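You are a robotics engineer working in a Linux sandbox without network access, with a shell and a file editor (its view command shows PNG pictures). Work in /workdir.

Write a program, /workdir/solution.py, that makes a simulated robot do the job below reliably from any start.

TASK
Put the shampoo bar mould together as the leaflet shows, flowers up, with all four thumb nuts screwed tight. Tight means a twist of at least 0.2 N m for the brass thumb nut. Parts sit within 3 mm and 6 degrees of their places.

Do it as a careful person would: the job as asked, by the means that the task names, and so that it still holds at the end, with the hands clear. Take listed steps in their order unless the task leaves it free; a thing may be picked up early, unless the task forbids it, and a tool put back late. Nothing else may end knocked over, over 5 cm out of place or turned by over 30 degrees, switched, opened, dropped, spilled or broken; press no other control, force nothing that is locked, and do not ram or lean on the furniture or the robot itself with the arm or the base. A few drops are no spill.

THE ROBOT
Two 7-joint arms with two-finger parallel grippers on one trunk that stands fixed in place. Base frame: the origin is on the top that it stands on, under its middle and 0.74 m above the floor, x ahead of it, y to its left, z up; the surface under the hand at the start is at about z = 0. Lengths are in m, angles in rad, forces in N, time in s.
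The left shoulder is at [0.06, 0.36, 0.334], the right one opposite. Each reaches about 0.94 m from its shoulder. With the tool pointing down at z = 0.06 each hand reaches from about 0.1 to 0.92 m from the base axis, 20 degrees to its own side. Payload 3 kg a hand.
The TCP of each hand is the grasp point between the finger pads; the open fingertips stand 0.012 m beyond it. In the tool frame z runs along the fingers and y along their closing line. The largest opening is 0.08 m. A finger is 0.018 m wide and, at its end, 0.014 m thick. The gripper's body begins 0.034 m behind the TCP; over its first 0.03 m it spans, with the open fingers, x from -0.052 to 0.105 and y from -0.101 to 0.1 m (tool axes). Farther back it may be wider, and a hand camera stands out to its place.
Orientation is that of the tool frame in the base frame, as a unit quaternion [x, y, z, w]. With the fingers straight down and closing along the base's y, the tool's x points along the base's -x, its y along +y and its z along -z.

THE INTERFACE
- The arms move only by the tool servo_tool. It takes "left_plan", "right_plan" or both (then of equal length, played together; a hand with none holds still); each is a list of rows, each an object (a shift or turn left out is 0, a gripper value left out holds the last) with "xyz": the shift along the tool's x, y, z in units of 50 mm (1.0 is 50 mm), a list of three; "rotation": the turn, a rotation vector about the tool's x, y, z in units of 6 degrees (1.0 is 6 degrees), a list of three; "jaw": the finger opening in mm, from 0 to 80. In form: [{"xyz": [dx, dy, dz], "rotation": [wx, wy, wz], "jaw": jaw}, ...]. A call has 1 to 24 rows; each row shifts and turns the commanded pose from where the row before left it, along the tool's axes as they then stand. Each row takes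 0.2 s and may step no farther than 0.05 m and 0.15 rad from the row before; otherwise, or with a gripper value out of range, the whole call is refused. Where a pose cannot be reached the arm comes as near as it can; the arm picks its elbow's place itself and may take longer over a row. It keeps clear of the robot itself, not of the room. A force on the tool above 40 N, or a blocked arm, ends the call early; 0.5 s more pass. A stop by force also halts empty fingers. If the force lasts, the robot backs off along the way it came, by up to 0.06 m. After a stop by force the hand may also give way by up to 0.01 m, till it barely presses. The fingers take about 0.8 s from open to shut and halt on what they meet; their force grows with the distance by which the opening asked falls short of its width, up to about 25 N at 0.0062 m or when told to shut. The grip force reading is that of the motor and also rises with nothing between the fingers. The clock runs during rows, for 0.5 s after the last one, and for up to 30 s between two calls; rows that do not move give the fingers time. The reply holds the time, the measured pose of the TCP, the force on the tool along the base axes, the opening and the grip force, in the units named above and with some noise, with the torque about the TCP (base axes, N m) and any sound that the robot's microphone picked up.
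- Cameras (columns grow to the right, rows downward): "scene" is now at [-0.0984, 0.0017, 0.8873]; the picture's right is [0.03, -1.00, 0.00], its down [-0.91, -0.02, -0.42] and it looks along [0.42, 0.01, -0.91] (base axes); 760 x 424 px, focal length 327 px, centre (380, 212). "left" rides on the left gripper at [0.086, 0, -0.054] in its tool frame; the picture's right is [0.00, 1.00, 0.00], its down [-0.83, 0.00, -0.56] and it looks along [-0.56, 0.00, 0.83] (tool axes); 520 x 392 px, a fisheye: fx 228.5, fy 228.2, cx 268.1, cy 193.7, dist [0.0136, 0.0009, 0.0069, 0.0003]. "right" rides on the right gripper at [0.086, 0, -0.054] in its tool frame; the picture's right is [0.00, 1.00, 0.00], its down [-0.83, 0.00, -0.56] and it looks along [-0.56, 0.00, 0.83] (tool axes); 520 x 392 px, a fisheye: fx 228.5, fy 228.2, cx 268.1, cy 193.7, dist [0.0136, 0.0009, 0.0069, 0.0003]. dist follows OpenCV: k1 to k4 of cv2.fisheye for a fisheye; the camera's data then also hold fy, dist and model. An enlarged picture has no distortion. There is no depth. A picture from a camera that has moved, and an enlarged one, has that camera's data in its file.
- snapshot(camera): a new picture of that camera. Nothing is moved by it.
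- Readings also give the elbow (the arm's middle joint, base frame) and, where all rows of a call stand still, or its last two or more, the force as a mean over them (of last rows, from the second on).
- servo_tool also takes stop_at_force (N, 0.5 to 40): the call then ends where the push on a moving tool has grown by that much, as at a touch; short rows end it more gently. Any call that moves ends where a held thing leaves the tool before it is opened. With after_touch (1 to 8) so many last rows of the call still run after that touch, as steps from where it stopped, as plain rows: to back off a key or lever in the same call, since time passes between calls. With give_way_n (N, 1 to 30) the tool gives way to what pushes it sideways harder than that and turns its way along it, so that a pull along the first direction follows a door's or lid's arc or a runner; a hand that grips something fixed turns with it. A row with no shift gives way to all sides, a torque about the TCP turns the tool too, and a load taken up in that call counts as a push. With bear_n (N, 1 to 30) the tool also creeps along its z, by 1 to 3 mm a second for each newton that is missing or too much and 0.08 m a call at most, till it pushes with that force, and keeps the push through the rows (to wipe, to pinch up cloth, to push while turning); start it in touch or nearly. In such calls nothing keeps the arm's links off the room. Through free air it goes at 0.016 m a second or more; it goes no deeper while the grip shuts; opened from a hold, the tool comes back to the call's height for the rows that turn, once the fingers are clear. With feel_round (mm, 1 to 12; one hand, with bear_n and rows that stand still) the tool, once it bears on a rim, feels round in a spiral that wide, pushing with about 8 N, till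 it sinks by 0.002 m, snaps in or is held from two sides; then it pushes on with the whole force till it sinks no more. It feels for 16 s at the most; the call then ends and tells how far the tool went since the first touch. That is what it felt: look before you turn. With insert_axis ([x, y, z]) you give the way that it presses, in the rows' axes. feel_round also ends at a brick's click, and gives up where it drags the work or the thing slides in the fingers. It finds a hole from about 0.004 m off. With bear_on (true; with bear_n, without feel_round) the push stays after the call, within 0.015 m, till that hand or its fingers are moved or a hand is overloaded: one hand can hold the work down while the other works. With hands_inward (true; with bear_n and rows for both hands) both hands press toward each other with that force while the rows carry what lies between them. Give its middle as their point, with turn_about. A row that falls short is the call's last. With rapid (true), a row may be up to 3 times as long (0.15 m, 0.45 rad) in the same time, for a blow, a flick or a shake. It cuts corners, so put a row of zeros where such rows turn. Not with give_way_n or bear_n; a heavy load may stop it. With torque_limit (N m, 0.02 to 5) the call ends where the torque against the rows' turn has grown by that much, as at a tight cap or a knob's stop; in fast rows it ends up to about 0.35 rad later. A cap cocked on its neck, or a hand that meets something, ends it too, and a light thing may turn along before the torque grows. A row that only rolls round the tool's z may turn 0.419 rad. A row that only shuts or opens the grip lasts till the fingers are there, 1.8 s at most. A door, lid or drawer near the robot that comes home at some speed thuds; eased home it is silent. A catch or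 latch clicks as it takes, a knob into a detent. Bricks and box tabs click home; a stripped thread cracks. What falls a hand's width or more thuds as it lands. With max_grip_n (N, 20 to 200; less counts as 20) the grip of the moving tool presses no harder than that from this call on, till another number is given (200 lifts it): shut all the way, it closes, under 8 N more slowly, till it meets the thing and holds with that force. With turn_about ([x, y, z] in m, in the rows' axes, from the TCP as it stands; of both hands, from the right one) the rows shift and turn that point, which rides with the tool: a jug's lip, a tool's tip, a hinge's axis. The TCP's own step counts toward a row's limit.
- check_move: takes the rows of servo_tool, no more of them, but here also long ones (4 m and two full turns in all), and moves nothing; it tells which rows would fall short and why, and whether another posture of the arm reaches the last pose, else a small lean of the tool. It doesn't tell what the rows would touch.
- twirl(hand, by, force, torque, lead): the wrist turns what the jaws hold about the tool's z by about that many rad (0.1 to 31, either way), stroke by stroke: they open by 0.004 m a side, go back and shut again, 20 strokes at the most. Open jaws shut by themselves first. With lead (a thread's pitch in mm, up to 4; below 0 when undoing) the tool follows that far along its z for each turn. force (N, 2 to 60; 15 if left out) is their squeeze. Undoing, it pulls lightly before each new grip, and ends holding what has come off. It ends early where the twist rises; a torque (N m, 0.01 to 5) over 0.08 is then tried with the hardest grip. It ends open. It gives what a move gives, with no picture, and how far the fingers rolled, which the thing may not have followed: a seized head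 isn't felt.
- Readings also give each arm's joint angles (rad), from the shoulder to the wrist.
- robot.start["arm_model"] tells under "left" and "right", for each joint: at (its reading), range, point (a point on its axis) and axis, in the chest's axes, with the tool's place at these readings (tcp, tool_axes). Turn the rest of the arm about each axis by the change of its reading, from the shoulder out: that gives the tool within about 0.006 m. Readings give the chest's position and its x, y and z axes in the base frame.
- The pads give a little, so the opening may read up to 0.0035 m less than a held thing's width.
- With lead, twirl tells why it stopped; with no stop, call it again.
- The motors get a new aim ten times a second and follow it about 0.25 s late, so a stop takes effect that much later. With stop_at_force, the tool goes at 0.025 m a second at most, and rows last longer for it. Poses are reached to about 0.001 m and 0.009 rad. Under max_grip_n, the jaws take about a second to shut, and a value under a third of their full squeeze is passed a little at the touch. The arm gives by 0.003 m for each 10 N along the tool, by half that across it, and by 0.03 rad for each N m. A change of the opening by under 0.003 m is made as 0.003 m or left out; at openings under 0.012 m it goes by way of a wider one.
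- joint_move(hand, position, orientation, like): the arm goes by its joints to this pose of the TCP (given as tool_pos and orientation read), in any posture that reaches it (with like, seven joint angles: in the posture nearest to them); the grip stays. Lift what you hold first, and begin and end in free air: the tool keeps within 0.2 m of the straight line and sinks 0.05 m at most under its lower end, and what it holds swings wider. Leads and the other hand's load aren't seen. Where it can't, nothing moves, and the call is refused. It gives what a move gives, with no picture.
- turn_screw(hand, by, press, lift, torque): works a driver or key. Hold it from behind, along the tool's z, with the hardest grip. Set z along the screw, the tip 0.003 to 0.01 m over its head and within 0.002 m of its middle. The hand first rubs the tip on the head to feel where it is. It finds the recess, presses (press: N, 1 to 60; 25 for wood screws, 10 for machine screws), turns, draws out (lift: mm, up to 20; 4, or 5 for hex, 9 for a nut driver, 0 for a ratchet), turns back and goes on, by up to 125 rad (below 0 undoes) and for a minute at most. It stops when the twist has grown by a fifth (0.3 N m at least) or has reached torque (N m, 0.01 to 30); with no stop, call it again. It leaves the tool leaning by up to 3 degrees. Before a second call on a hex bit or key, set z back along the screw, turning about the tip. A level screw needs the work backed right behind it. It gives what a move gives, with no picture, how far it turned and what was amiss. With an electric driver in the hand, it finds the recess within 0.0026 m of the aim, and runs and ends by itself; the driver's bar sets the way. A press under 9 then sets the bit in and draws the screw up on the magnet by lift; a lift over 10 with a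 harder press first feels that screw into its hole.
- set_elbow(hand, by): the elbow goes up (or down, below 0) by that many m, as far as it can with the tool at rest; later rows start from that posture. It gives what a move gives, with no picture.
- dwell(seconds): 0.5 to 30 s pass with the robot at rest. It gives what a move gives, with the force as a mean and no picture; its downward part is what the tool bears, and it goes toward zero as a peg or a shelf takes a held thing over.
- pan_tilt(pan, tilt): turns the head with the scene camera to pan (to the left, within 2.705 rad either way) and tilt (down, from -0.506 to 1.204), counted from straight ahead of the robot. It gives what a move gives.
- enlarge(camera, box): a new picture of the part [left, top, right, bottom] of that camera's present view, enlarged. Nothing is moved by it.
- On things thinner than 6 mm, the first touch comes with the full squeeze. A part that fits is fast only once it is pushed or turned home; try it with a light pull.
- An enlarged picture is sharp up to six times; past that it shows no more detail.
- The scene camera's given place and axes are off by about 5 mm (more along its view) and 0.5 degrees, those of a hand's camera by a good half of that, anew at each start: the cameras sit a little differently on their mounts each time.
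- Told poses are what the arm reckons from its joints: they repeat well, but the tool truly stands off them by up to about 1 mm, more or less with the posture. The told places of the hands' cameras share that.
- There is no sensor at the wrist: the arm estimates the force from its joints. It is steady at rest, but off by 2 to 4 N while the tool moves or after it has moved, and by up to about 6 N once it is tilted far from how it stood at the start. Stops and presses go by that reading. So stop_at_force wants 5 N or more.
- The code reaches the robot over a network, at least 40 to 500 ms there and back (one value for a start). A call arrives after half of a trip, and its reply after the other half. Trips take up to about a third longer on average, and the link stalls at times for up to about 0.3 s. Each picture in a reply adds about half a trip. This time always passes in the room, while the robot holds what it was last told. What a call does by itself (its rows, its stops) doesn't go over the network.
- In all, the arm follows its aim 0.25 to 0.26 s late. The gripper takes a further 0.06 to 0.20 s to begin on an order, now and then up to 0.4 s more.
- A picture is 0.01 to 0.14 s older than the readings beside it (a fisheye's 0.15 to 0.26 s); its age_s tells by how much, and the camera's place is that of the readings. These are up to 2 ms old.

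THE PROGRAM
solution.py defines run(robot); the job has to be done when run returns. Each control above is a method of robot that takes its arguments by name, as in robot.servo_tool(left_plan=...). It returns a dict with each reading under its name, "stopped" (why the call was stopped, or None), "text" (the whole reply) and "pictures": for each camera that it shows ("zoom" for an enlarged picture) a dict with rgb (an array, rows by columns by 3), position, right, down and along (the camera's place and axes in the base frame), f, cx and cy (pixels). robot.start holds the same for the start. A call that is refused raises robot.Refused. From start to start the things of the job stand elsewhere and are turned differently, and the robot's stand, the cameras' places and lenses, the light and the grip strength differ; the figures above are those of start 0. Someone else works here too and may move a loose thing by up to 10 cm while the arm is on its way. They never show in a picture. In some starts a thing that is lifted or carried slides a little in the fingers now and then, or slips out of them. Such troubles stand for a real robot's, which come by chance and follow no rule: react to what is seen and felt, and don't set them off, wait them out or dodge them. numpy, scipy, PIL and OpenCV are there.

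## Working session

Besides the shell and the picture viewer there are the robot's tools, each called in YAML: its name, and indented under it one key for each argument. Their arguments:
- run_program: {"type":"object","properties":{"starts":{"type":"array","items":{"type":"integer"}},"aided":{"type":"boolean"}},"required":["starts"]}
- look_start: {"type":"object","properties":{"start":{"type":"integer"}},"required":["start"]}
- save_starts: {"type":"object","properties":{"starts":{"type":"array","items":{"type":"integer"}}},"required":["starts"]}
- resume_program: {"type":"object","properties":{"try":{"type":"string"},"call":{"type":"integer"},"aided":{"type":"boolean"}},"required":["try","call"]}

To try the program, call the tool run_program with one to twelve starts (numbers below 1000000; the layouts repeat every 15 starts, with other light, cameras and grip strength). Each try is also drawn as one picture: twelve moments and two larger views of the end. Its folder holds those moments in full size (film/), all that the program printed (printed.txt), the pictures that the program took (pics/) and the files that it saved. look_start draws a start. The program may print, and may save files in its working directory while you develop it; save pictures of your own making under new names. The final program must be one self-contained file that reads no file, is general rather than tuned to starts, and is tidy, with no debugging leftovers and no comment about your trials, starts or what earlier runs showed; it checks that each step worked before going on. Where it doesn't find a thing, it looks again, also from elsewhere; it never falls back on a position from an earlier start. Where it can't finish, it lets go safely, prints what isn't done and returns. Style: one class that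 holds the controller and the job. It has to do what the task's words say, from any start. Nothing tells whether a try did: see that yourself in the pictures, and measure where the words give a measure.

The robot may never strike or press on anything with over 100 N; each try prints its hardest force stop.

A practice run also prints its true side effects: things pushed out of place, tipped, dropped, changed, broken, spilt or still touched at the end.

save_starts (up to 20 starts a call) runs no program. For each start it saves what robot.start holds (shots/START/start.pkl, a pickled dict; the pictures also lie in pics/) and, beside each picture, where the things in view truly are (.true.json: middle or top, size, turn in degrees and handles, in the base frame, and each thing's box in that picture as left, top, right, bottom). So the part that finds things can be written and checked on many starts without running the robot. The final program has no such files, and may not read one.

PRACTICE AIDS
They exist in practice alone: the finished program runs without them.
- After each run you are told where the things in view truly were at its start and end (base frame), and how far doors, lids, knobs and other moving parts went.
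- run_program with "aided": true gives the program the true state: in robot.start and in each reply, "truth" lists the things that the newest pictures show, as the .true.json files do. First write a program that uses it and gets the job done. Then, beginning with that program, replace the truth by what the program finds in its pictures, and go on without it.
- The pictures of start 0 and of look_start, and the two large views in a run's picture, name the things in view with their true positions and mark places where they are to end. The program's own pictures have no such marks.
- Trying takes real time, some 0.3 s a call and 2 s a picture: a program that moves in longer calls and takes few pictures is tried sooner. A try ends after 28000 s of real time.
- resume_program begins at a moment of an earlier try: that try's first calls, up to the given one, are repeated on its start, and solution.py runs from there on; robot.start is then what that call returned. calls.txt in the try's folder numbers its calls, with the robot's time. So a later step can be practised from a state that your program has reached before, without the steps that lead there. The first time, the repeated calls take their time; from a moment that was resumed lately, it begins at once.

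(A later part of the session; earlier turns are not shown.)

```bash
cd /workdir; cat src/d_search.py src/e_arm.py
```

```text
# ---------------------------------------------------------------- finding things by colour
# A colour is log(red / green), log(blue / green) and log(green), each less that of the mat.

CELL = 2 * MM
BENCH = np.stack(np.meshgrid(np.arange(-0.02, 0.64, CELL), np.arange(-0.56, 0.66, CELL),
                             indexing="ij"), -1)
COLOURS = {
    "mat": ((0.0, 0.0, -0.05), (0.025, 0.04, 0.4)),
    "table": ((0.18, -0.14, 0.3), (0.03, 0.05, 0.4)),
    "light wood": ((0.37, -0.35, 0.0), (0.05, 0.08, 0.4)),
    "dark wood": ((0.39, -0.18, -0.75), (0.07, 0.09, 0.35)),
    "pink": ((0.58, 0.19, 0.0), (0.12, 0.08, 0.4)),
    "pale": ((0.105, 0.025, 0.35), (0.04, 0.045, 0.4)),
    "cloth": ((-0.5, 0.05, -0.3), (0.12, 0.06, 0.5)),
    "brass": ((0.39, -1.25, -0.3), (0.1, 0.3, 0.5)),
}
PAINT = {"base": "light wood", "flower plate": "pink", "short wall": "dark wood",
         "long wall": "light wood", "thumb nut": "brass", "clamp bar": "pale",
         "long divider": "pale", "short divider": "pale"}
KINDS = list(PAINT)[1:]
PAINT.update({kind: PAINT[proper(kind)] for kind in ON_THEIR_SIDES | UPSIDE_DOWN})
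FLOORS = np.array([MAT, 33, 74]) * MM
CEILINGS = np.array([MAT + 1, 39, 90]) * MM
ASIDES = np.array([(0, 0, 0), (5, 0, 0), (-5, 0, 0), (0, 5, 0), (0, -5, 0)]) * MM


def colours_at(views, points):
    """The colour that one camera's views show at a grid of points; NaN where none shows it."""
    total, count = np.zeros(points.shape, np.float32), np.zeros(points.shape[:2] + (1,), np.float32)
    for view in views:
        pixels = project(view, points)
        shown = np.all((pixels > 0) & (pixels < view.size - 1), axis=-1) & in_sight(view, pixels)
        total += read(view.rgb, pixels) * shown[..., None]
        count += shown[..., None]
    red, green, blue = np.moveaxis(np.log(total / np.where(count > 0, count, np.nan) + 4), -1, 0)
    return np.stack([red - green, blue - green, green], -1)


def level(height):
    return np.dstack([BENCH, np.full(BENCH.shape[:2], height)])


def mat_colour(views):
    """The mat's colour in these views: that of the greenest of the large surfaces."""
    colours = colours_at(views, level(MAT * MM)[::3, ::3]).reshape(-1, 3)
    colours = colours[np.isfinite(colours[:, 0])]
    seeds = colours[::len(colours) // 400 + 1]
    alike = np.all(np.abs(seeds[:, None, :2] - colours[:, :2]) < (0.025, 0.05), axis=2)
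    counts = alike.sum(1)
    large = counts > 0.15 * counts.max()
    greenest = large & (seeds[:, 0] < seeds[large, 0].min() + 0.04)
    return np.median(colours[alike[np.argmax(counts * greenest)]], axis=0)


def materials(colours):
    """For each name in COLOURS, how likely each of the colours is to show it."""
    likely = {name: np.exp(-0.5 * (((np.nan_to_num(colours, nan=9) - mean) / width) ** 2).sum(-1))
              for name, (mean, width) in COLOURS.items()}
    total = sum(likely.values()) + 0.002
    return {name: (value / total).astype(np.float32) for name, value in likely.items()}


def make_sight(views):
    """One camera's views of the bench, with maps of the materials at any height."""
    mat = mat_colour(views)

    def at(points):
        return materials(colours_at(views, points) - mat)

    return Record(views=views, at=at, chart=functools.cache(lambda height: at(level(height))))


def find_patch(sight, material, height):
    """A box of this height round all that shows a material, its x pointing ahead, or None."""
    area = cv2.morphologyEx((sight.chart(MAT * MM)[material] > 0.5).astype(np.uint8), cv2.MORPH_OPEN,
                            np.ones((9, 9)))
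    count, labels, stats, _ = cv2.connectedComponentsWithStats(area)
    if count < 2:
        return None
    sizes = stats[:, cv2.CC_STAT_AREA] * (np.arange(count) > 0)
    points = BENCH[(sizes > 0.1 * sizes.max())[labels]]
    yaw = wrap(cv2.minAreaRect((points / MM).astype(np.float32))[2], 90) * DEG
    local = points @ frame(yaw=yaw)[:2, :2]
    low, high = local.min(0), local.max(0)
    pose, half = frame(yaw=yaw) @ frame([*(low + high) / 2, 0]), (high - low) / 2
    limits = np.r_[np.outer(half, [-1, 1]).ravel() / MM, 0, height]
    return Record(pose=pose, boxes=placed(blocks(limits), pose))


def matches(chart, size, count):
    """The level poses where a rectangle of this size covers the chart best and stands out of it."""
    half, border = np.array(size[:2]) / 2, 6 * MM
    reach = int((np.linalg.norm(half) + 2 * border) / CELL)
    offsets = np.stack(np.mgrid[-reach:reach + 1, -reach:reach + 1], -1) * CELL
    padded = np.pad(chart, reach)
    yaws = np.arange(0, np.pi, 3 * DEG if half[0] > 20 * MM else np.pi)
    best, best_yaw = np.full(chart.shape, -1.0), np.zeros(chart.shape)
    for yaw in yaws:
        outside = (np.abs(offsets @ frame(yaw=yaw)[:2, :2]) - half).max(-1)
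        inside = np.clip(0.5 - outside / CELL, 0, 1)
        ring = (outside > CELL) & (outside < CELL + border)
        kernel = (inside / inside.sum() - 0.7 * ring / ring.sum()).astype(np.float32)
        score = cv2.matchTemplate(padded, kernel, cv2.TM_CCORR)
        best, best_yaw = np.maximum(score, best), np.where(score > best, yaw, best_yaw)
    poses = []
    while len(poses) < count and best.max() > 0.2:
        cell = np.unravel_index(best.argmax(), best.shape)
        poses.append(frame([*BENCH[cell], 0], best_yaw[cell]))
        local = np.abs((BENCH - BENCH[cell]) @ poses[-1][:2, :2])
        best[np.all(local < np.maximum(half, 9 * MM), axis=-1)] = -1
    return poses


def settled(form, pose, supports):
    """The pose in which a thing comes to rest when it is lowered onto the supports at this place."""
    flat, half = frame(apply(pose, form.middle) * [1, 1, 0], heading(pose)), form.size[:2] / 2
    lines = [np.linspace(-side, side, 15 + int(side / 2 / MM)) * 0.99 for side in half]
    grid = np.stack(np.meshgrid(*lines, 0), -1).reshape(-1, 3)
    floor = np.maximum(1 - first_hits(apply(flat, grid) + UP, -UP, supports), 0)
    lift = floor - first_hits(grid, UP, form.boxes)
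    solid = np.isfinite(lift)
    plane = np.column_stack([grid[solid, :2], np.ones(solid.sum())])
    *slope, height = linprog(UP, -plane, -lift[solid], bounds=[(-0.65, 0.65)] * 2 + [(0, None)]).x
    tilt = frame(pitch=-np.arcsin(slope[0]), roll=np.arcsin(slope[1]))
    return shifted(flat @ tilt, (height * UP - flat[:3, :3] @ apply(tilt, form.middle) * [1, 1, 0]))


def distinct(form, poses):
    """The poses, without those in which a thing lies as high and as tipped as in an earlier one."""
    heights = np.array([corners(placed(form.boxes, pose))[..., 2].ravel() for pose in poses])
    return [pose for index, pose in enumerate(poses)
            if np.all(np.abs(heights[:index] - heights[index]).max(1) > 2 * MM)]


def resting_poses(form, pose, supports):
    """How a thing may rest about this place: on the bench, or wholly or partly on other things."""
    reach = np.linalg.norm(form.size) / 2 + 5 * MM
    column = placed(blocks([(-1, 1, -1, 1, 0, ROD_TOP)]), frame(pose[:3, 3] * [1, 1, 0]))
    supports = supports[[gap(column, box[None], reach) < reach for box in supports]]
    tops, poses = corners(supports)[..., 2].max(1), []
    for ceiling, aside in itertools.product(CEILINGS, ASIDES):
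        poses.append(settled(form, shifted(pose, aside), supports[tops < ceiling]))
    return [pose for pose in distinct(form, poses) if gap(placed(form.boxes, pose), supports) > -6 * MM]


def tilt_of(pose):
    return np.arccos(min(pose[2, 2], 1))


def raised(pose):
    return pose[2, 3] > (MAT + 3) * MM


def sureness(found):
    """How well a picture bears out a fit, as a whole and in the least sure of its level ways."""
    return (found.support + found.by_axis[[0, 1, 5]].min()) / 2 * min(found.amount / 25, 1)


def fit_resting(views, form, starts, across, screens, steady=False):
    """The best fit of a thing from some poses that it may rest in.

    A steady fit favours that the thing is still in the first of these poses.
    """
    def near(start, rough=True):
        tilt = tilt_of(start) / DEG
        doubt = spread(across, 1 if tilt > 1 or raised(start) else 0.4, tilt * form.size[0] + 0.4,
                       across * (0.5 if form.size[0] > 20 * MM else 3))
        axes = frame(yaw=heading(start))[:3, :3]
        return fit(views, [(form, np.eye(4))], start, doubt, screens, axes, rough)

    fits = ([near(starts[0], rough=False)] if steady else []) + [near(start) for start in starts]
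    best = max(fits, key=lambda found: sureness(found) + 0.1 * (steady and found is fits[0]))
    if best.support > 0.45 and best.by_axis[0] < 0.55 and not (steady and best is fits[0]):
        slid = [near(best.pose @ frame([steps * across * MM, 0, 0])) for steps in (-2, -1, 1, 2)]
        best = max([best] + slid, key=lambda found: sureness(found) + 0.05 * (found is best))
    return best


def paint_share(sight, kind, pose):
    """The share of a thing's top that shows its colour at this pose."""
    shares = np.stack(np.mgrid[-0.4:0.4:9j, -0.3:0.3:3j, 1:1:1j], -1)[:, :, 0]
    return sight.at(apply(pose, shares * SHAPES[kind].size))[PAINT[kind]].mean()


def likeness(view, kind, found):
    """How well a close view bears out a fit, with the marks that tell which way up a part lies."""
    def shades(radius, turn, middles=(0,)):
        points = [(middle + radius * np.cos(angle), radius * np.sin(angle), SHAPES[kind].size[2] / MM)
                  for middle in middles for angle in np.arange(turn, 360, 60) * DEG]
        return np.log(read(view.rgb, project(view, apply(found.pose, MM * np.array([points]))))[..., 1] + 4)

    if kind == "flower plate":
        return found.support + np.median(shades(13, 0, FLOWERS) - shades(13, 30, FLOWERS)) - 0.1
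    return found.support - (0.1 * shades(1.5, 0).mean() if "nut" in kind else 0)


def likely_places(sight, kind, floor, count, alike):
    """Level poses where a thing's colour is seen and isn't that of the boxes that look alike."""
    size, eye = SHAPES[kind].size, sight.views[0].pose[:3, 3]
    height = round(floor + size[2] * (0.7 if "divider" in kind else 0.95), 3)
    foot = sight.chart(floor)
    chart = np.minimum(sight.chart(height)[PAINT[kind]], 1 - foot["mat"] - foot["table"])
    shown = chart > 0.1
    chart[shown] *= ~hidden(eye + (level(height)[shown] - eye) * eye[2] / (eye[2] - height), eye, alike)
    return matches(chart, size, count)


def find_room(sight):
    """The mat, the surfaces that things lie on and what else the hands have to keep clear of."""
    patch, cloth = find_patch(sight, "mat", MAT), find_patch(sight, "cloth", 50)
    pad, sheet = SHAPES["mat"], SHAPES["leaflet"]
    mat = patch and fit(sight.views, [(pad, np.eye(4))], patch.pose, spread(6, 0.1, 0.05, 0.5))
    if not mat or mat.support < 0.25:
        raise RuntimeError("the mat isn't seen")
    mat = Record(pose=frame(mat.pose[:3, 3] * [1, 1, 0], heading(mat.pose)), half=pad.size[:2] / 2)
    behind = mat.pose @ frame([mat.half[0] + 6 * MM, 0, 0], 90 * DEG, 0, 30 * DEG)
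    leaflet = placed(sheet.boxes, fit(sight.views, [(sheet, np.eye(4))], behind,
                                      spread(8, 0.1, 0.2, 1)).pose, MM)
    back, end = mat.half / MM
    fences = blocks([(back + 210, 800, -800, 800, 0, 1000), (-800, 800, end + 175, end + 400, 0, 130),
                     (-800, 800, -end - 245, -end - 400, 0, 1000)])
    table = blocks([(-500, 1000, -1000, 1000, -50, 0)])
    return Record(mat=mat, bench=joined([placed(pad.boxes, mat.pose), table]), leaflet=leaflet,
                  fixtures=joined([leaflet, placed(fences, mat.pose)] + ([cloth.boxes] if cloth else [])))


# ---------------------------------------------------------------- the arms

HANDS = ("left", "right")
DOWNWARD = np.diag([-1.0, 1.0, -1.0, 1.0])
FINGERTIP = 12 * MM
WIDE_OPEN = 80 * MM
REST = np.array([0.9, -0.2, -0.88, 1.5, 0, 1.85, 0])
JOINT_MARGIN = np.array([0.1, 0.1, 1.8, 0.02, 1.6, 0.1, 0.15])
HEAD_POST = blocks([(-27, 27, -27, 27, 0, 450), (-48, 48, -48, 48, 0, 20)])
PEDESTAL = blocks([(-150, 70, -92, 92, 0, 25), (-110, 55, -58, 58, 25, 145),
                   (-48, 48, -48, 48, 145, 300)])
PALM = blocks([(-20, 20, -92, 92, -110, -34), (-19, 19, -102, 102, -115, -42),
               (-53, -30, -17, 17, -86, -47), (76, 113, -17, 17, -85, -47),
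               (30, 90, -8, 8, -100, -68), (-25, 25, -92, 92, -155, -115),
               (-42, 42, -42, 42, -280, -95)])


def other(hand):
    return HANDS[1 - HANDS.index(hand)]


@functools.cache
def fingers(opening):
    """The two fingers in the tool frame."""
    inner = opening / 2 / MM
    return blocks([(-wide, wide, side * inner, side * (inner + thick), low, high)
                   for wide, thick, low, high in ((9, 14, -4, 12), (10, 19, -12, -4),
                                                  (10.5, 27, -34, -12)) for side in (-1, 1)])


def hand_boxes(opening):
    """The fingers, and the gripper's body with a margin round it."""
    return joined([fingers(opening), placed(PALM, np.eye(4), 4 * MM)])


def jaw_row(opening):
    return {"jaw": float(min(opening, WIDE_OPEN) / MM)}


def still_rows(count):
    return [{"xyz": [0, 0, 0]} for _ in range(count)]


def roll_rows(count, angle):
    return [{"rotation": [0, 0, angle / (6 * DEG)]} for _ in range(count)]


def pose_of(axes, position):
    pose = frame(position)
    pose[:3, :3] = Rotation.from_matrix(np.array(axes).T).as_matrix()
    return pose


def camera_pose(picture):
    return pose_of([picture["right"], picture["down"], picture["along"]], picture["position"])


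def make_arm(start, hand):
    """An arm's joints and its camera's told mount, from what the robot says at the start."""
    model, chest = start["arm_model"][hand], pose_of(start["chest axes"], start["chest position"])
    tool = chest @ pose_of(model["tool_axes"], model["tcp"])
    points, limits = apply(chest, model["point"]), np.array(model["range"]).T
    side, lens = np.sign(points[1, 1]), make_lens(start["pictures"][hand])
    told = shifted(tool, np.array(start[hand + "_tool_pos"]) - tool[:3, 3])
    return Record(side=side, zero=np.array(model["at"]), points=points, tool=tool,
                  axes=unit(np.array(model["axis"]) @ chest[:3, :3].T),
                  low=limits[0] + JOINT_MARGIN, high=limits[1] - JOINT_MARGIN,
                  pedestal=placed(PEDESTAL, frame(points[1] * [1, 1, 0])),
                  aim=told, lens=lens, camera=inverse(told) @ lens.pose, mount=np.eye(4))


def forward(arm, angles):
    """The tool's pose and each joint's point and axis at these joint angles."""
    turns = Rotation.from_rotvec(arm.axes * (angles - arm.zero)[:, None]).as_matrix()
    turn, shift, points, axes = np.eye(3), np.zeros(3), [], []
    for point, axis, step in zip(arm.points, arm.axes, turns):
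        points.append(turn @ point + shift)
        axes.append(turn @ axis)
        turn = turn @ step
        shift = points[-1] - turn @ point
    pose = np.eye(4)
    pose[:3, :3], pose[:3, 3] = turn, shift
    return pose @ arm.tool, np.array(points), np.array(axes)


def posture(arm, tool, sideways=False):
    """Joint angles that reach the pose with the elbow up, or None. Sideways, the forearm may twist far."""
    wrist = apply(tool, [0, 0, -0.2]) - arm.points[1]
    bearing = np.arctan2(wrist[1], wrist[0])
    middle = (arm.low[6] + arm.high[6]) / 2
    roll = middle + wrap(arm.side * (heading(tool @ DOWNWARD) - bearing) - middle)
    angles = np.array([-arm.side * bearing, 0.3, 0, 2.2, 0, 0.65, roll])
    for _ in range(16):
        pose, points, axes = forward(arm, angles)
        miss = np.r_[tool[:3, 3] - pose[:3, 3], 0.3 * turn_between(pose, tool)]
        if np.linalg.norm(miss) < 2e-4:
            within = np.maximum(arm.low - angles, angles - arm.high) < sideways * np.eye(7)[4]
            return angles if angles[3] > 0.7 and within.all() else None
        rates = np.vstack([np.cross(axes, pose[:3, 3] - points).T, 0.3 * axes.T])
        step = rates.T @ np.linalg.solve(rates @ rates.T + 1e-4 * np.eye(6), miss)
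        angles = angles + step * min(1, 0.5 / np.abs(step).max())
    return None


def limbs(arm, angles):
    """Boxes for the shoulder, the upper arm, the elbow, the forearm and the wrist."""
    _, points, axes = forward(arm, angles)
    boxes = []
    for first, last, hinge, reach, wide in ((1, 3, 1, 0, 0.115), (1, 3, 1, 1, 0.05),
                                            (3, 5, 3, 0, 0.11), (3, 5, 5, 1, 0.05),
                                            (5, 6, 5, 1, 0.045)):
        span = points[last] - points[first]
        thin = unit(np.cross(span, axes[hinge]))
        sides = np.column_stack([unit(span), np.cross(thin, unit(span)), thin])
        boxes.append(np.r_[points[first] + reach * span / 2,
                           reach * np.linalg.norm(span) / 2 + 0.045, wide, 0.045, sides.ravel()])
    return np.array(boxes)


def upper_bend(arm, angles):
    """A roomy box for the bend in the upper arm, which stands out backward as the hand comes near."""
    _, points, axes = forward(arm, angles)
    return placed(blocks([(-72, 72) * 3]), frame(points[1] + 0.25 * axes[2] * np.sign(axes[2, 2])))


def keep_out(arm):
    """The round space at an arm's foot that the robot doesn't let the other hand into."""
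    return joined(placed(blocks([(-104, 104, -28, 28, 0, 200)]), frame(arm.points[1] * [1, 1, 0], turn * DEG))
                  for turn in range(0, 180, 30))


def parked_boxes(arm, margin):
    """An arm at rest, with a margin round its limbs. Its shoulder is turned out of the way."""
    return joined([arm.pedestal, placed(limbs(arm, REST), np.eye(4), margin)])


@functools.cache
def grips(kind):
    """Ways to hold a part from above, the plainest first. A grip's pose is the tool's in the part.

    A narrow part turns into line with fingers that come rolled; a wide one stays slanted in them.
    """
    length, width, height = SHAPES[kind].size / MM
    levels = [1.3, 2.5] if height < 6 else [2.5, 5.0, 7.5] if height < 20 else [height - 18, height - 12, height - 8]
    rolls = (0, -6, 6, -9, 9) if width < 6 else (0,) if width < 15 else (0, -9, 9) if width < 30 else (0, -20, 20)
    if "nut" in kind:
        offsets, turns, pitches = (0,), range(0, 360, 15), (0, -15, 15, -25, 25, -35, 35, -45, 45)
    else:
        spans = (0, 14, 27, 42, length / 2 - 24, length / 2 - 8, length / 2)
        offsets = sorted({side * span for span in spans for side in (-1, 1)})
        turns, pitches = (0, 180), (0, -12, 12, -24, 24)
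    found = []
    for offset, level, turn, pitch, roll in itertools.product(offsets, levels, turns, pitches, rolls):
        tip = np.array([offset, 0, level + 9 * abs(np.sin(pitch * DEG))]) * MM
        slant = roll * DEG * (width >= 30)
        pose = (frame(tip, turn * DEG, pitch * DEG, slant) @ DOWNWARD
                @ frame([0, 0, width / 2 * MM * abs(np.sin(slant)) - FINGERTIP]))
        found.append(Record(pose=pose, roll=roll * DEG - slant, offset=offset * MM, plain=not (pitch or roll),
                            cost=abs(offset) / 20 + 1.5 * levels.index(level) + abs(pitch) / 6 + abs(roll) / 4))
    return sorted(found, key=lambda grip: grip.cost)
```

```bash
cd /workdir; cat src/y_log.py tmp/nutlog.py tmp/x8.py tmp/xlib.py tmp/bl.py tmp/br.py
```

```text
# ================================================================ development only
import warnings; warnings.filterwarnings("ignore", "Gimbal")
import pickle, traceback, time as _time, sys, base64, zlib
np.set_printoptions(precision=1, suppress=True, linewidth=220)
LOG = open("log.txt", "w")
def log(*a):
    print(*a, file=LOG, flush=True)
def six(T): return np.r_[T[:3, 3] * 1000, np.degrees(Rotation.from_matrix(T[:3, :3]).as_euler("ZYX"))]
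NAMES = {"mould base": "base", "brass thumb nut": "thumb nut"}
COUNT = Record(calls=0, views=0, fits=[], truth=None)
CAP = 1e9
MAX_MISHAPS = 12
QUIET = {"fit_mount"}
_make_view, _fit = make_view, fit
def make_view(picture):
    view = _make_view(picture)
    view.number = COUNT.views = COUNT.views + 1
    pickle.dump({**{k: v for k, v in picture.items() if k != "rgb"}, "jpg": cv2.imencode(".png", np.asarray(picture["rgb"]))[1], "truth": COUNT.truth}, open("v%03d.pkl" % view.number, "wb"))
    return view
def kind_of(form): return next((k for k, v in SHAPES.items() if v.edges is form.edges), "?")
def truths(kind): return [x for x in COUNT.truth or () if NAMES.get(x["name"], x["name"]) == proper(kind)]
def versus(kind, pose):
    c, th = apply(pose, SHAPES[kind].middle + (0.0352 * UP if kind == "base" else 0)), truths(kind)
    if not th: return ""
    x = min(th, key=lambda x: np.linalg.norm(c - x["centre"]))
    return "truth-est %s yaw %.1f tilt %s" % ((x["centre"] - c) * 1000, wrap(x["yaw"] - heading(pose) / DEG, 180), x["tilt"])
def fit(views, members, pose, doubt, screens=(), axes=np.eye(3), rough=True):
    r = _fit(views, members, pose, doubt, screens, axes, rough)
    callers = [sys._getframe(k).f_code.co_name for k in (1, 2, 3)]
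    if set(callers) & QUIET: return r
    kind = kind_of(members[0][0])
    COUNT.fits.append(dict(views=[(v.number, v.pose, v.screens) for v in views], members=[(kind_of(f), a) for f, a in members], pose=pose, doubt=doubt, screens=list(screens), axes=axes, rough=rough, result=r.pose))
    d = np.r_[axes.T @ (r.pose[:3, 3] - pose[:3, 3]) * 1000, np.degrees(axes.T @ turn_between(pose, r.pose))]
    who = next((c for c in callers if c not in ("fit_resting", "<genexpr>", "<listcomp>", "near")), "")
    log("    fit#%d v%s %s %s %s d %s sup %.2f sure %.2f n %.0f" % (len(COUNT.fits) - 1, ",".join(str(v.number) for v in views), who, kind, six(r.pose), d, r.support, sureness(r), r.amount), versus(kind, r.pose))
    return r
class Quit(Exception): pass
STATE = "arms body head_error working held room base holders loose fitted refused mistaken stalls twisted".split()

class Logged(MouldAssembler):
    mishaps = 0
    def call(self, control, **a):
        if self.reading["time"] > CAP: raise Quit("time cap")
        try:
            r = super().call(control, **a)
        except RuntimeError as e:
            COUNT.calls += 1
            log("  REFUSED", e, a if control == "joint_move" else ""); raise
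        COUNT.calls += 1
        if r.get("truth") is not None and r.get("pictures"): COUNT.truth = r["truth"]
        h = a.get("hand") or next((h for h in HANDS if h + "_plan" in a), None)
        if h:
            extra = {k: v for k, v in a.items() if k not in ("hand", "position", "orientation", "like") and "plan" not in k}
            if "like" in a and np.abs(self.angles(h) - a["like"]).max() > 0.1: extra["unlike"] = (self.angles(h) - a["like"]).round(2).tolist()
            t = r["text"]
            log("  %d %.1fs %s %s %s w %.1f F %s T %s %s %s" % (COUNT.calls, r["time"], control[:5], h[0], six(self.tool(h) @ DOWNWARD), self.opening(h) * 1000, np.array(r[h + "_contact_force"]), np.round(r[h + "_wrist_torque"], 2).tolist(), extra or "", "STOP " + r["stopped"][:110] if r["stopped"] else ""))
            odd = [l for l in t.split("\n") if l and not l.startswith(("left_", "right_", "time", "chest", "head", "truth", "right joints", "left joints", "hardest", "stops so", "stopped in"))]
            if odd: log("      |", " / ".join(odd)[:600])
        return r
    def take(self, plan):
        log("TAKE", plan.part.kind, six(plan.part.pose), plan.hand, "grip", six(plan.grip.pose @ DOWNWARD), *(("roll %.0f cost %.1f open %.0f/%.0f drop %.1f" % (plan.grip.roll / DEG, plan.cost, plan.pick.opening / MM, plan.put.opening / MM, plan.put.height / MM), "goal", six(plan.goal)) if hasattr(plan, "put") else ("to hand over",)))
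        return super().take(plan)
    def lies_otherwise(self, view, part):
        r = super().lies_otherwise(view, part)
        if r: log("LIE", part.kind, six(part.pose), versus(part.kind, part.pose))
        return r
    def hand_over(self, plan):
        log("HANDOVER", self.held.kind, plan.hand)
        super().hand_over(plan)
        log("HANDED", self.held.kind, six(inverse(self.held.pose) @ DOWNWARD))
    def survey(self, sight, *a):
        super().survey(sight, *a)
        log("SURVEY missing", [k for k in KINDS if self.missing(k)])
        for p in self.loose: log("     ", p.kind, six(p.pose), versus(p.kind, p.pose))
    def measure_seated(self, hand, seat, doubt):
        pose = super().measure_seated(hand, seat, doubt)
        log("    proud %.1f" % (self.proud(seat, pose) / MM))
        return pose
    def persist(self, step):
        name = getattr(step, "func", step).__name__
        kind = step.args[0].kind if hasattr(step, "args") else ""
        def logged():
            try:
                step()
            except RuntimeError as e:
                log("MISHAP", e, [(x["centre"], x["yaw"], x["tilt"]) for x in truths(kind)]); print("mishap at call", COUNT.calls, name, kind, ":", e)
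                self.mishaps += 1
                if self.mishaps > MAX_MISHAPS: raise Quit("too many mishaps")
                raise
        t = _time.time()
        try:
            return super().persist(logged)
        finally:
            pickle.dump(COUNT.fits, open("fits.pkl", "wb"))
            pickle.dump({k: getattr(self, k) for k in STATE}, open("state%03d.pkl" % COUNT.calls, "wb"))
            log("DONE", name, kind, "fitted", self.fitted, "call", COUNT.calls, "t %.0f real %.0f s" % (self.reading["time"], _time.time() - t))
    def recover(self):
        try:
            super().recover()
        except RuntimeError as e:
            log("RECOVERY FAILED", e); print("recovery failed at call", COUNT.calls, e); raise
    def calibrate(self, hand):
        super().calibrate(hand)
        log("MOUNT", hand, six(self.arms[hand].mount), six(self.base))

def revive(robot, blob, cls=None):
    job = (cls or Job).__new__(cls or Job)
    job.robot, job.reading = robot, robot.start
    job.stalls = job.twisted = 0
    job.mistaken = []
    vars(job).update(pickle.loads(zlib.decompress(base64.b64decode(blob))))
    if "left_tool_pos" not in job.reading: job.call("dwell", seconds=0.5)
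    for h in HANDS: job.arms[h].aim = job.tool(h)
    return job

def main(robot):
    job = Job(robot)
    return job, job.work

def run(robot):
    job, work = main(robot)
    try:
        work()
    except Quit as e:
        print("QUIT", e)
    except Exception:
        print(traceback.format_exc()[-900:])
    print("fitted", job.fitted, "calls", COUNT.calls, "views", COUNT.views, "time", job.reading["time"])
    pickle.dump(COUNT.fits, open("fits.pkl", "wb"))
Job = Logged

def tell(job, tag, hand):
    c = job.tool(hand)[:3, 3]
    n = min(truths("thumb nut"), key=lambda x: np.linalg.norm(x["centre"] - c), default=None)
    b = min(truths("clamp bar"), key=lambda x: np.linalg.norm(x["centre"] - c), default=None)
    if n and b: log("##", "%s t %.0f nut %s %s %s bar %s %s base %s" % (tag, job.reading["time"], n["centre"], n["yaw"], n["foot_top_z"], b["tilt"], b["foot_top_z"], [x["yaw"] for x in truths("base")]))

class NutLogged(Logged):
    def tighten(self, sweep, seat):
        self.tightening = True
        try: super().tighten(sweep, seat)
        finally: self.tightening = False
    def centre_on(self, sweep, seat, doubt):
        height = super().centre_on(sweep, seat, doubt)
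        if getattr(self, "tightening", False): tell(self, "stalls %.2f twisted %.0f" % (self.stalls, self.twisted / DEG), sweep.hand)
        return height
Job = NutLogged

def tell(job, tag, hand):
    c = job.tool(hand)[:3, 3]
    n = min(truths("thumb nut"), key=lambda x: np.linalg.norm(x["centre"] - c), default=None)
    b = min(truths("clamp bar"), key=lambda x: np.linalg.norm(x["centre"] - c), default=None)
    if n and b: log("##", "%s t %.0f nut %s %s %s bar %s %s base %s" % (tag, job.reading["time"], n["centre"], n["yaw"], n["foot_top_z"], b["tilt"], b["foot_top_z"], [x["yaw"] for x in truths("base")]))

class NutLogged(Logged):
    def tighten(self, sweep, seat):
        self.tightening = True
        try: super().tighten(sweep, seat)
        finally: self.tightening = False
    def centre_on(self, sweep, seat, doubt):
        height = super().centre_on(sweep, seat, doubt)
        if getattr(self, "tightening", False): tell(self, "stalls %.2f twisted %.0f" % (self.stalls, self.twisted / DEG), sweep.hand)
        return height
Job = NutLogged
MAX_MISHAPS = 4
def main(robot):
    job = revive(robot, BLOB)
    def work():
        c = np.array([0.213, 0.219])
        job.held, job.working = None, "right"
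        log("LOOSE", [(p.kind, six(p.pose)) for p in job.loose])
        job.holders = joined([blocks([(900, 901, 0, 1, 0, 1)])])
        job.loose = []
        job.recover()
        for name, step in job.steps()[14:17]:
            trouble = job.persist(step)
            print(name, trouble)
            if trouble: break
    return job, work

def topple(job, kind, lift, roll, home=False):
    part = next(p for p in job.loose if p.kind == kind)
    plan = job.plan_staging(part, None, {h: job.obstacles(h, part) for h in HANDS})
    assert job.take(plan)
    tool = shifted(plan.pick.tool if home else plan.put.tool, lift * UP)
    if not home: job.travel(plan.hand, plan.put.hover)
    job.reach(plan.hand, nudged(tool, np.r_[0, 0, 0, roll * DEG, 0, 0], tool[:3, :3], tool[:3, 3]), rest=1)
    job.servo(plan.hand, [jaw_row(0.06)])
    job.held = None
    job.reach(plan.hand, shifted(tool, 0.06 * UP))
    log("TOPPLED", kind); print("toppled", kind, "call", COUNT.calls)
    pickle.dump({k: getattr(job, k) for k in STATE}, open("state%03d.pkl" % COUNT.calls, "wb"))

def flip(job, seat):
    part = next(p for p in job.loose if p.kind == seat.kind)
    part.kind = "fallen " + seat.kind
    keep = SHAPES[part.kind]
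    SHAPES[part.kind] = changed(SHAPES[seat.kind], upright=keep.upright)
    job.lies_otherwise = lambda *a: False
    plan = job.plan_fitting(part, seat, {h: job.obstacles(h, part) for h in HANDS})
    try:
        assert job.take(plan)
        job.hand_over(plan)
    finally:
        SHAPES[part.kind] = keep
        del job.lies_otherwise
    job.held.kind = part.kind
    job.stage(job.plan_staging(job.held, None, {h: job.obstacles(h) for h in HANDS}))
    job.loose.pop()
    log("FLIPPED", seat.kind); print("flipped", seat.kind, "call", COUNT.calls)
    pickle.dump({k: getattr(job, k) for k in STATE}, open("state%03d.pkl" % COUNT.calls, "wb"))
# lies_otherwise on all logged close looks of plates and nuts
from show import *
import re, multiprocessing as mp
def one(run):
    L=open(run+'/log.txt').read().split('\n'); F=pickle.load(open(run+'/fits.pkl','rb')); rows=[]; last=None
    for l in L:
        m=re.match(r'\s+fit#(\d+) v(\d+) measure_loose (thumb nut|flower plate)',l)
        if not m or int(m[1])>=len(F) or m[2]==last: continue
        last=m[2]; f=F[int(m[1])]; kind=m[3]
        n,pose,sc=f['views'][0]; p=load(run,n); v=make_view(p); v.pose=pose; v.screens=sc
        if round(f['doubt'][0]*1000)==3 or tilt_of(f['result'])>TIPPED: continue
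        th=[x for x in p['truth'] or [] if kind in x['name']]
        if not th: continue
        x=min(th,key=lambda x:np.linalg.norm(f['pose'][:3,3]-x['centre']))
        own,rival=(fit_resting([v],SHAPES[k],[P],4,f['screens']) for k,P in ((kind,f['result']),(double_of(kind),f['result']@frame(yaw=np.pi))))
        rows.append((run[-12:],n,kind,x['tilt'],own.support,rival.support,likeness(v,double_of(kind),rival)-likeness(v,kind,own)))
    return rows
if __name__=='__main__':
    runs=sorted(glob.glob('/workdir/runs/022*')+glob.glob('/workdir/runs/019*'))
    with mp.Pool(2) as p: R=sum(p.map(one,runs),[])
    for k in ('thumb nut','flower plate'):
        A=np.array([r[3:] for r in R if r[2]==k and r[3]<45]); print(k,len(A),np.percentile(A[:,3],[0,50,90,97,100]))
    for r in R:
        if r[3]>45 or r[6]>-0.05: print(r[:3],np.array(r[3:]))
from show import *
import re
def rim_fit(views,pose,screens,across=4):
    z=0.0 if pose[2,3]<0.004 else MAT*MM
    starts=[frame([*pose[:2,3],z],a*DEG) for a in range(0,360,45)]
    return fit_resting(views,SHAPES[ON_ITS_RIM],starts,across,screens)
if __name__=='__main__':
  run='/workdir/runs/026_start177'; ims=[]
  for k in (421,424,426,485,625,861,864,866,874,876,881,882,885,939,1015):
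    f,views,mem=getfit(run,k); T=time.time()
    r=rim_fit(views,f['result'],f['screens'])
    c=apply(r.pose,SHAPES[ON_ITS_RIM].middle); t=min((t for t in load(run,f['views'][-1][0])['truth'] if 'nut' in t['name']),key=lambda t:np.linalg.norm(c-t['centre']))
    print(k,len(views),'sup %.2f sure %.2f n %.0f'%(r.support,sureness(r),r.amount),six(r.pose)[3].round(),(t['centre']-c)*1000,t['yaw'],'%.1fs'%(time.time()-T))
    for v in views:
        p=project(v,c)
        if not in_sight(v,p) or (p<0).any() or (p>v.size).any(): continue
        s=130/np.linalg.norm(project(v,c+0.025*v.pose[:3,0])-p)
        A=np.array([[s,0,130-s*p[0]],[0,s,130-s*p[1]]])
        im=cv2.warpAffine((255*(v.rgb/255)**(1/1.4)).astype(np.uint8)[...,::-1].copy(),A,(260,260),flags=cv2.INTER_CUBIC)
        for q in visible_edges(v,[(SHAPES[ON_ITS_RIM],r.pose)],joined(f['screens'])).pixels: cv2.circle(im,tuple(int(x) for x in A@[*q,1]),1,(0,255,0),-1)
        cv2.putText(im,str(k),(5,20),0,0.6,(0,255,255),1); ims.append(im); break
  grid(ims,5)
```

```bash
cd /workdir; grep -v "fit#" runs/026_start172/log.txt | cut -c1-230 | sed -n 28,110p
```

```text
      short divider [ 428.  -252.5    8.2   -0.    -0.1   -0.2] truth-est [0.1 0.5 0.3] yaw 0.0 tilt 0
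DONE set_up  fitted 0 call 27 t 37 real 121 s
TAKE flower plate [428.2 -70.4   8.2   0.   -0.4   0. ] right grip [ 0.  0. 17.  0.  0.  0.] roll 0 cost 2.7 open 62/62 drop 0.0 goal [282.5  74.4  27.8  18.3   0.   -0. ]
  28 52.3s joint r [427.8 -70.4 209.9   0.1  -0.5   0.1] w 80.0 F [1.7 1.  0.9] T [-0.09, 0.03, 0.17]  
  29 54.0s servo r [427.9 -70.1  85.1   0.1  -0.5   0.1] w 70.1 F [ 0.6 -0.2  1.1] T [0.06, 0.08, 0.15]  
  31 56.3s servo r [427.9 -70.1  50.4   0.2   0.1   0. ] w 61.9 F [ 1.3  0.1 -1.1] T [0.07, 0.2, 0.24]  
  33 58.5s servo r [428.6 -70.2  25.5   0.2   0.1   0. ] w 61.9 F [0.  1.1 0.5] T [-0.05, 0.05, 0.3] {'stop_at_force': 8} 
  34 60.1s servo r [428.5 -70.3  25.6   0.2   0.1   0. ] w 47.5 F [0.1 0.8 0.8] T [-0.07, 0.01, 0.31]  
  35 61.6s servo r [428.  -70.5  40.9   0.2   0.1   0. ] w 47.5 F [0.3 0.7 0. ] T [-0.12, 0.08, -0.04] {'stop_at_force': 15} 
  36 62.7s servo r [427.7 -70.5  86.4   0.2   0.2   0. ] w 47.5 F [ 0.8 -0.8 -1.5] T [0.16, 0.21, -0.01]  
  37 64.0s servo r [428.4 -70.  210.    0.2   0.1   0. ] w 47.5 F [ 0.6 -0.7 -2.9] T [0.2, 0.14, 0.0]  
  38 65.7s joint r [282.2  74.3 210.3  18.3  -0.    0.1] w 47.5 F [ 1.6  0.6 -2.9] T [0.02, 0.08, 0.08] {'unlike': [-0.23, -0.0, 0.23, 0.0, 0.0, -0.0, 0.0]} 
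  40 67.8s servo r [283.1  74.5  65.2  18.2  -0.    0.1] w 47.5 F [-0.2 -1.1 -0.9] T [0.0, -0.07, 0.18]  
  42 69.2s servo r [283.2  74.7  62.6  18.2   0.    0. ] w 47.5 F [ 0.1 -0.6 -0.9] T [-0.01, -0.04, 0.27]  
  43 71.5s servo r [283.2  74.6  49.1  18.2   0.    0. ] w 47.5 F [ 0.5 -0.1  3.4] T [-0.18, 0.05, 0.17] {'stop_at_force': 8} 
  45 73.5s servo r [283.   74.7  49.   18.2   0.    0. ] w 61.5 F [0.8 0.3 0. ] T [-0.08, 0.09, 0.22]  
  46 75.0s servo r [282.9  74.8 107.2  18.2  -0.    0.1] w 61.5 F [ 0.5 -0.5 -0.5] T [0.11, 0.1, -0.02]  
    proud 1.1
DONE fill flower plate fitted 1 call 47 t 75 real 119 s
TAKE flower plate [ 428.3 -148.2    8.3    0.    -0.1   -0.2] left grip [  0.   0.  17. 180.   0.   0.] roll 0 cost 12.1 open 53/62 drop 6.0 goal [ 265.8  125.5   27.9 -161.7    0.    -0.1]
  48 79.3s servo r [283.1  74.3 210.4  18.2  -0.    0.1] w 61.5 F [-1.1 -1.7  0.2] T [0.21, -0.01, -0.04]  
  49 82.8s joint r [ 534.3 -385.3  598.2    2.5    4.8    8.7] w 61.5 F [0.2 0.6 0.3] T [-0.08, 0.08, 0.14]  
  50 86.7s joint l [ 428.4 -148.3  209.7  179.9    0.3    0.2] w 80.0 F [1.2 0.  0.9] T [0.03, 0.07, 0.12]  
  51 88.4s servo l [ 428.4 -147.8   85.1 -180.     0.3    0.2] w 61.1 F [ 0.8  1.4 -1.5] T [-0.11, 0.27, -0.11]  
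MISHAP the flower plate isn't where it was [([0.283, 0.075, 0.033], 18.0, 0), ([0.421, -0.09, 0.013], 0.0, 0)]
  53 90.3s servo l [ 428.3 -147.6  210.4 -180.     0.3    0.2] w 61.1 F [ 1.2  1.2 -2.6] T [-0.21, 0.12, -0.11]  
  54 94.2s joint l [533.4 387.  598.2  -2.1   4.6  -9. ] w 61.1 F [ 1.9 -1.4 -1.8] T [-0.08, 0.29, -0.06]  
SURVEY missing []
      flower plate [420.5 -86.7   8.2  -0.4  -0.3  -0.1] truth-est [-0.5  0.7 -0. ] yaw 0.4 tilt 0
      short wall [368.  372.4   8.1   0.   -0.1   0.1] truth-est [ 0.  -0.4  0.4] yaw -0.0 tilt 0
      short wall [368.  418.4   8.1   0.1   0.    0.2] truth-est [ 0.  -0.4  0.4] yaw -0.1 tilt 0
      long wall [368.1 280.4   8.2  -0.   -0.2   0.2] truth-est [-0.  -0.4 -0.3] yaw 0.0 tilt 0
      long wall [368.  326.4   8.1   0.   -0.1   0.2] truth-est [ 0.  -0.4 -0.3] yaw -0.0 tilt 0
      thumb nut [246.  -60.5   8.2   0.   -0.    0. ] truth-est [-0.   0.5 -0.2] yaw 90.0 tilt 0
      thumb nut [ 129.8 -102.7    0.     0.    -0.    -0. ] truth-est [ 0.2  0.7 -0. ] yaw -17.0 tilt 0
      thumb nut [ 311.1 -301.1    0.    -0.    -0.     0. ] truth-est [-0.1  2.1  2. ] yaw 77.0 tilt 16
      thumb nut [ 239.5 -324.4    0.    -0.    -0.    -0. ] truth-est [-0.5  0.4 -0. ] yaw 79.0 tilt 0
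      clamp bar [ 315.8 -132.3    8.1   93.4   -0.1   -0.2] truth-est [ 0.2  0.3 -0.1] yaw -0.4 tilt 0
      clamp bar [458.3 509.6   8.2 172.    0.1  -0.2] truth-est [-0.3 -0.6 -0.2] yaw 0.0 tilt 0
      long divider [493.7 110.1   8.2  90.   -0.1  -0.5] truth-est [-0.5 -0.1 -0.1] yaw 0.0 tilt 0
      short divider [ 428.2 -205.5    8.2   -0.    -0.1   -0.3] truth-est [-0.1  0.4  0.3] yaw 0.0 tilt 0
      short divider [ 428.1 -252.5    8.2   -0.    -0.2   -0.2] truth-est [-0.   0.5  0.3] yaw 0.0 tilt 0
TAKE flower plate [420.5 -86.7   8.2  -0.4  -0.3  -0.1] left grip [ 0.  0. 17.  0.  0.  0.] roll 0 cost 7.1 open 62/53 drop 6.0 goal [265.4 125.7  27.9  18.3  -0.   -0.1]
  60 108.2s joint l [419.7 -87.  210.1  -0.3  -0.3   0.1] w 61.1 F [ 1.6  1.1 -0.6] T [-0.11, 0.42, 0.01]  
  61 109.9s servo l [420.2 -86.6  85.5  -0.3  -0.2   0.1] w 70.1 F [-0.5  1.2 -0.2] T [-0.31, 0.11, -0.06]  
  63 112.0s servo l [420.4 -86.2  50.5  -0.8   0.3   0.1] w 61.9 F [1.7 0.8 0. ] T [-0.22, 0.34, -0.14]  
  65 114.4s servo l [420.1 -86.   25.7  -0.8   0.3   0.1] w 61.9 F [ 1.4 -0.3 -0.4] T [-0.05, 0.22, 0.16] {'stop_at_force': 8} 
  66 116.2s servo l [420.  -85.9  25.7  -0.8   0.3   0.1] w 47.5 F [ 1.4 -0.5 -0.2] T [-0.06, 0.29, 0.18]  
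  67 117.5s servo l [419.9 -86.6  40.6  -0.8   0.3   0.1] w 47.5 F [ 1.   0.2 -3.8] T [0.0, 0.29, -0.36] {'stop_at_force': 15} 
  68 118.6s servo l [419.8 -86.3  85.7  -0.8   0.3   0.1] w 47.5 F [ 0.   0.4 -3.6] T [-0.17, 0.17, -0.02]  
  69 120.0s servo l [419.6 -85.7 209.5  -0.8   0.3   0.1] w 47.5 F [ 2.2 -0.5 -2.9] T [0.03, 0.39, 0.03]  
  70 121.9s joint l [321.2  53.  232.6  11.7  -0.3  -0.6] w 0.0 F [ 1.3  1.6 -1. ] T [-0.3, 0.25, 0.08] {'unlike': [-0.03, 0.26, 0.04, -0.29, 0.02, 0.01, -0.11]} STOP stopped (left hand): the held thing left the tool; the commande
      | stopped (left hand): the held thing left the tool; the commanded pose is now the measured one
MISHAP the arm was held up on its way [([0.283, 0.075, 0.033], 18.0, 0), ([0.42, -0.086, 0.013], 0.0, 0)]
  71 123.0s servo l [321.3  52.8 232.8  11.6  -0.3  -0.5] w 6.0 F [ 1.5  1.5 -0.7] T [-0.29, 0.27, 0.09]  
  72 126.0s joint l [533.7 387.1 598.4  -2.1   4.4  -8.8] w 6.0 F [ 1.2  0.1 -1.3] T [-0.01, 0.19, -0.09]  
  78 145.0s joint r [ 270.4    0.1  249.5 -179.8   -0.2   -0. ] w 61.5 F [-0.5  0.8 -0.3] T [-0.05, 0.01, 0.24]  
  79 146.4s servo r [ 270.4    0.1  249.5 -179.8   -0.2   -0. ] w 79.5 F [-0.7  0.8 -0.3] T [-0.06, -0.01, 0.24]  
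  82 152.1s joint r [ 534.  -387.2  598.     2.4    4.5    9.1] w 79.5 F [ 2.3  0.2 -0.5] T [-0.1, 0.32, 0.14]  
  83 155.8s joint l [269.5   0.2 249.6 179.9   0.    0.2] w 6.0 F [1.4 0.1 0.1] T [-0.02, 0.21, 0.02]  
  84 157.5s servo l [269.7   0.2 249.5 180.   -0.1   0.2] w 80.0 F [1.4 0.3 0.1] T [-0.04, 0.24, 0.02]  
  87 163.3s joint l [533.5 386.9 598.   -2.5   4.4  -8.7] w 80.0 F [ 1.6 -1.2 -1.7] T [0.06, 0.27, -0.1]  
  88 165.7s joint r [330.4  -0.2 299.8 103.9   0.2   0. ] w 79.5 F [ 0.7 -1.5 -0.6] T [0.34, 0.01, 0.11]  
  89 168.1s joint r [ 420.2 -370.2  365.   100.    -0.2   -0. ] w 79.5 F [ 0.3 -0.6  0.5] T [-0.06, 0.25, 0.2]  
  90 169.0s servo r [ 420.3 -370.3  365.1  100.1    0.     0. ] w 79.5 F [ 0.3 -0.4  0.4] T [-0.07, 0.25, 0.21]  
  95 177.5s joint r [329.6   0.  299.5 103.3   0.3   0. ] w 79.5 F [ 1.5  0.1 -0.5] T [0.08, 0.18, 0.09]  
  96 180.6s joint r [ 533.3 -386.3  598.     2.2    4.5    8.8] w 79.5 F [ 0.   0.5 -1.7] T [-0.06, 0.16, 0.07]  
  97 183.9s joint l [ 420.2  370.1  364.7 -100.2    0.1   -0.1] w 80.0 F [ 1.2 -0.1 -0.2] T [0.12, 0.37, 0.06]  
  98 184.8s servo l [ 420.3  369.9  364.9 -100.1    0.1   -0.1] w 80.0 F [ 1.2  0.1 -0.6] T [0.09, 0.37, 0.05]  
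SURVEY missing ['flower plate']
      short wall [368.  372.4   8.1   0.   -0.1   0.1] truth-est [ 0.  -0.4  0.4] yaw -0.0 tilt 0
      short wall [368.  418.5   8.1   0.1   0.    0.2] truth-est [-0.  -0.4  0.4] yaw -0.1 tilt 0
      long wall [368.1 280.4   8.2   0.   -0.1   0.2] truth-est [-0.  -0.3 -0.3] yaw -0.0 tilt 0
      long wall [368.  326.4   8.1   0.   -0.1   0.1] truth-est [ 0.1 -0.4 -0.3] yaw -0.0 tilt 0
      thumb nut [246.  -60.6   8.2   0.   -0.    0. ] truth-est [ 0.   0.6 -0.2] yaw 90.0 tilt 0
      thumb nut [ 129.6 -102.8    0.    -0.    -0.    -0. ] truth-est [ 0.4  0.8 -0. ] yaw -17.0 tilt 0
      thumb nut [ 239.5 -324.4    0.    -0.    -0.    -0. ] truth-est [-0.5  0.4 -0. ] yaw 79.0 tilt 0
      thumb nut [ 311.  -301.2    0.     0.    -0.     0.1] truth-est [0.  2.2 2. ] yaw 77.0 tilt 16
      clamp bar [ 315.8 -132.3    8.1   93.4   -0.1   -0.2] truth-est [ 0.2  0.3 -0.1] yaw -0.4 tilt 0
      clamp bar [458.7 509.6   8.2 172.1  -0.1  -0.2] truth-est [-0.7 -0.6 -0.2] yaw -0.1 tilt 0
      long divider [493.7 110.1   8.2  90.   -0.1  -0.5] truth-est [-0.5 -0.1 -0.1] yaw -0.0 tilt 0
      short divider [ 428.2 -205.5    8.2    0.    -0.1   -0.3] truth-est [-0.1  0.4  0.3] yaw -0.0 tilt 0
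      short divider [ 428.  -252.5    8.2   -0.1   -0.1   -0.2] truth-est [0.1 0.5 0.3] yaw 0.1 tilt 0
```

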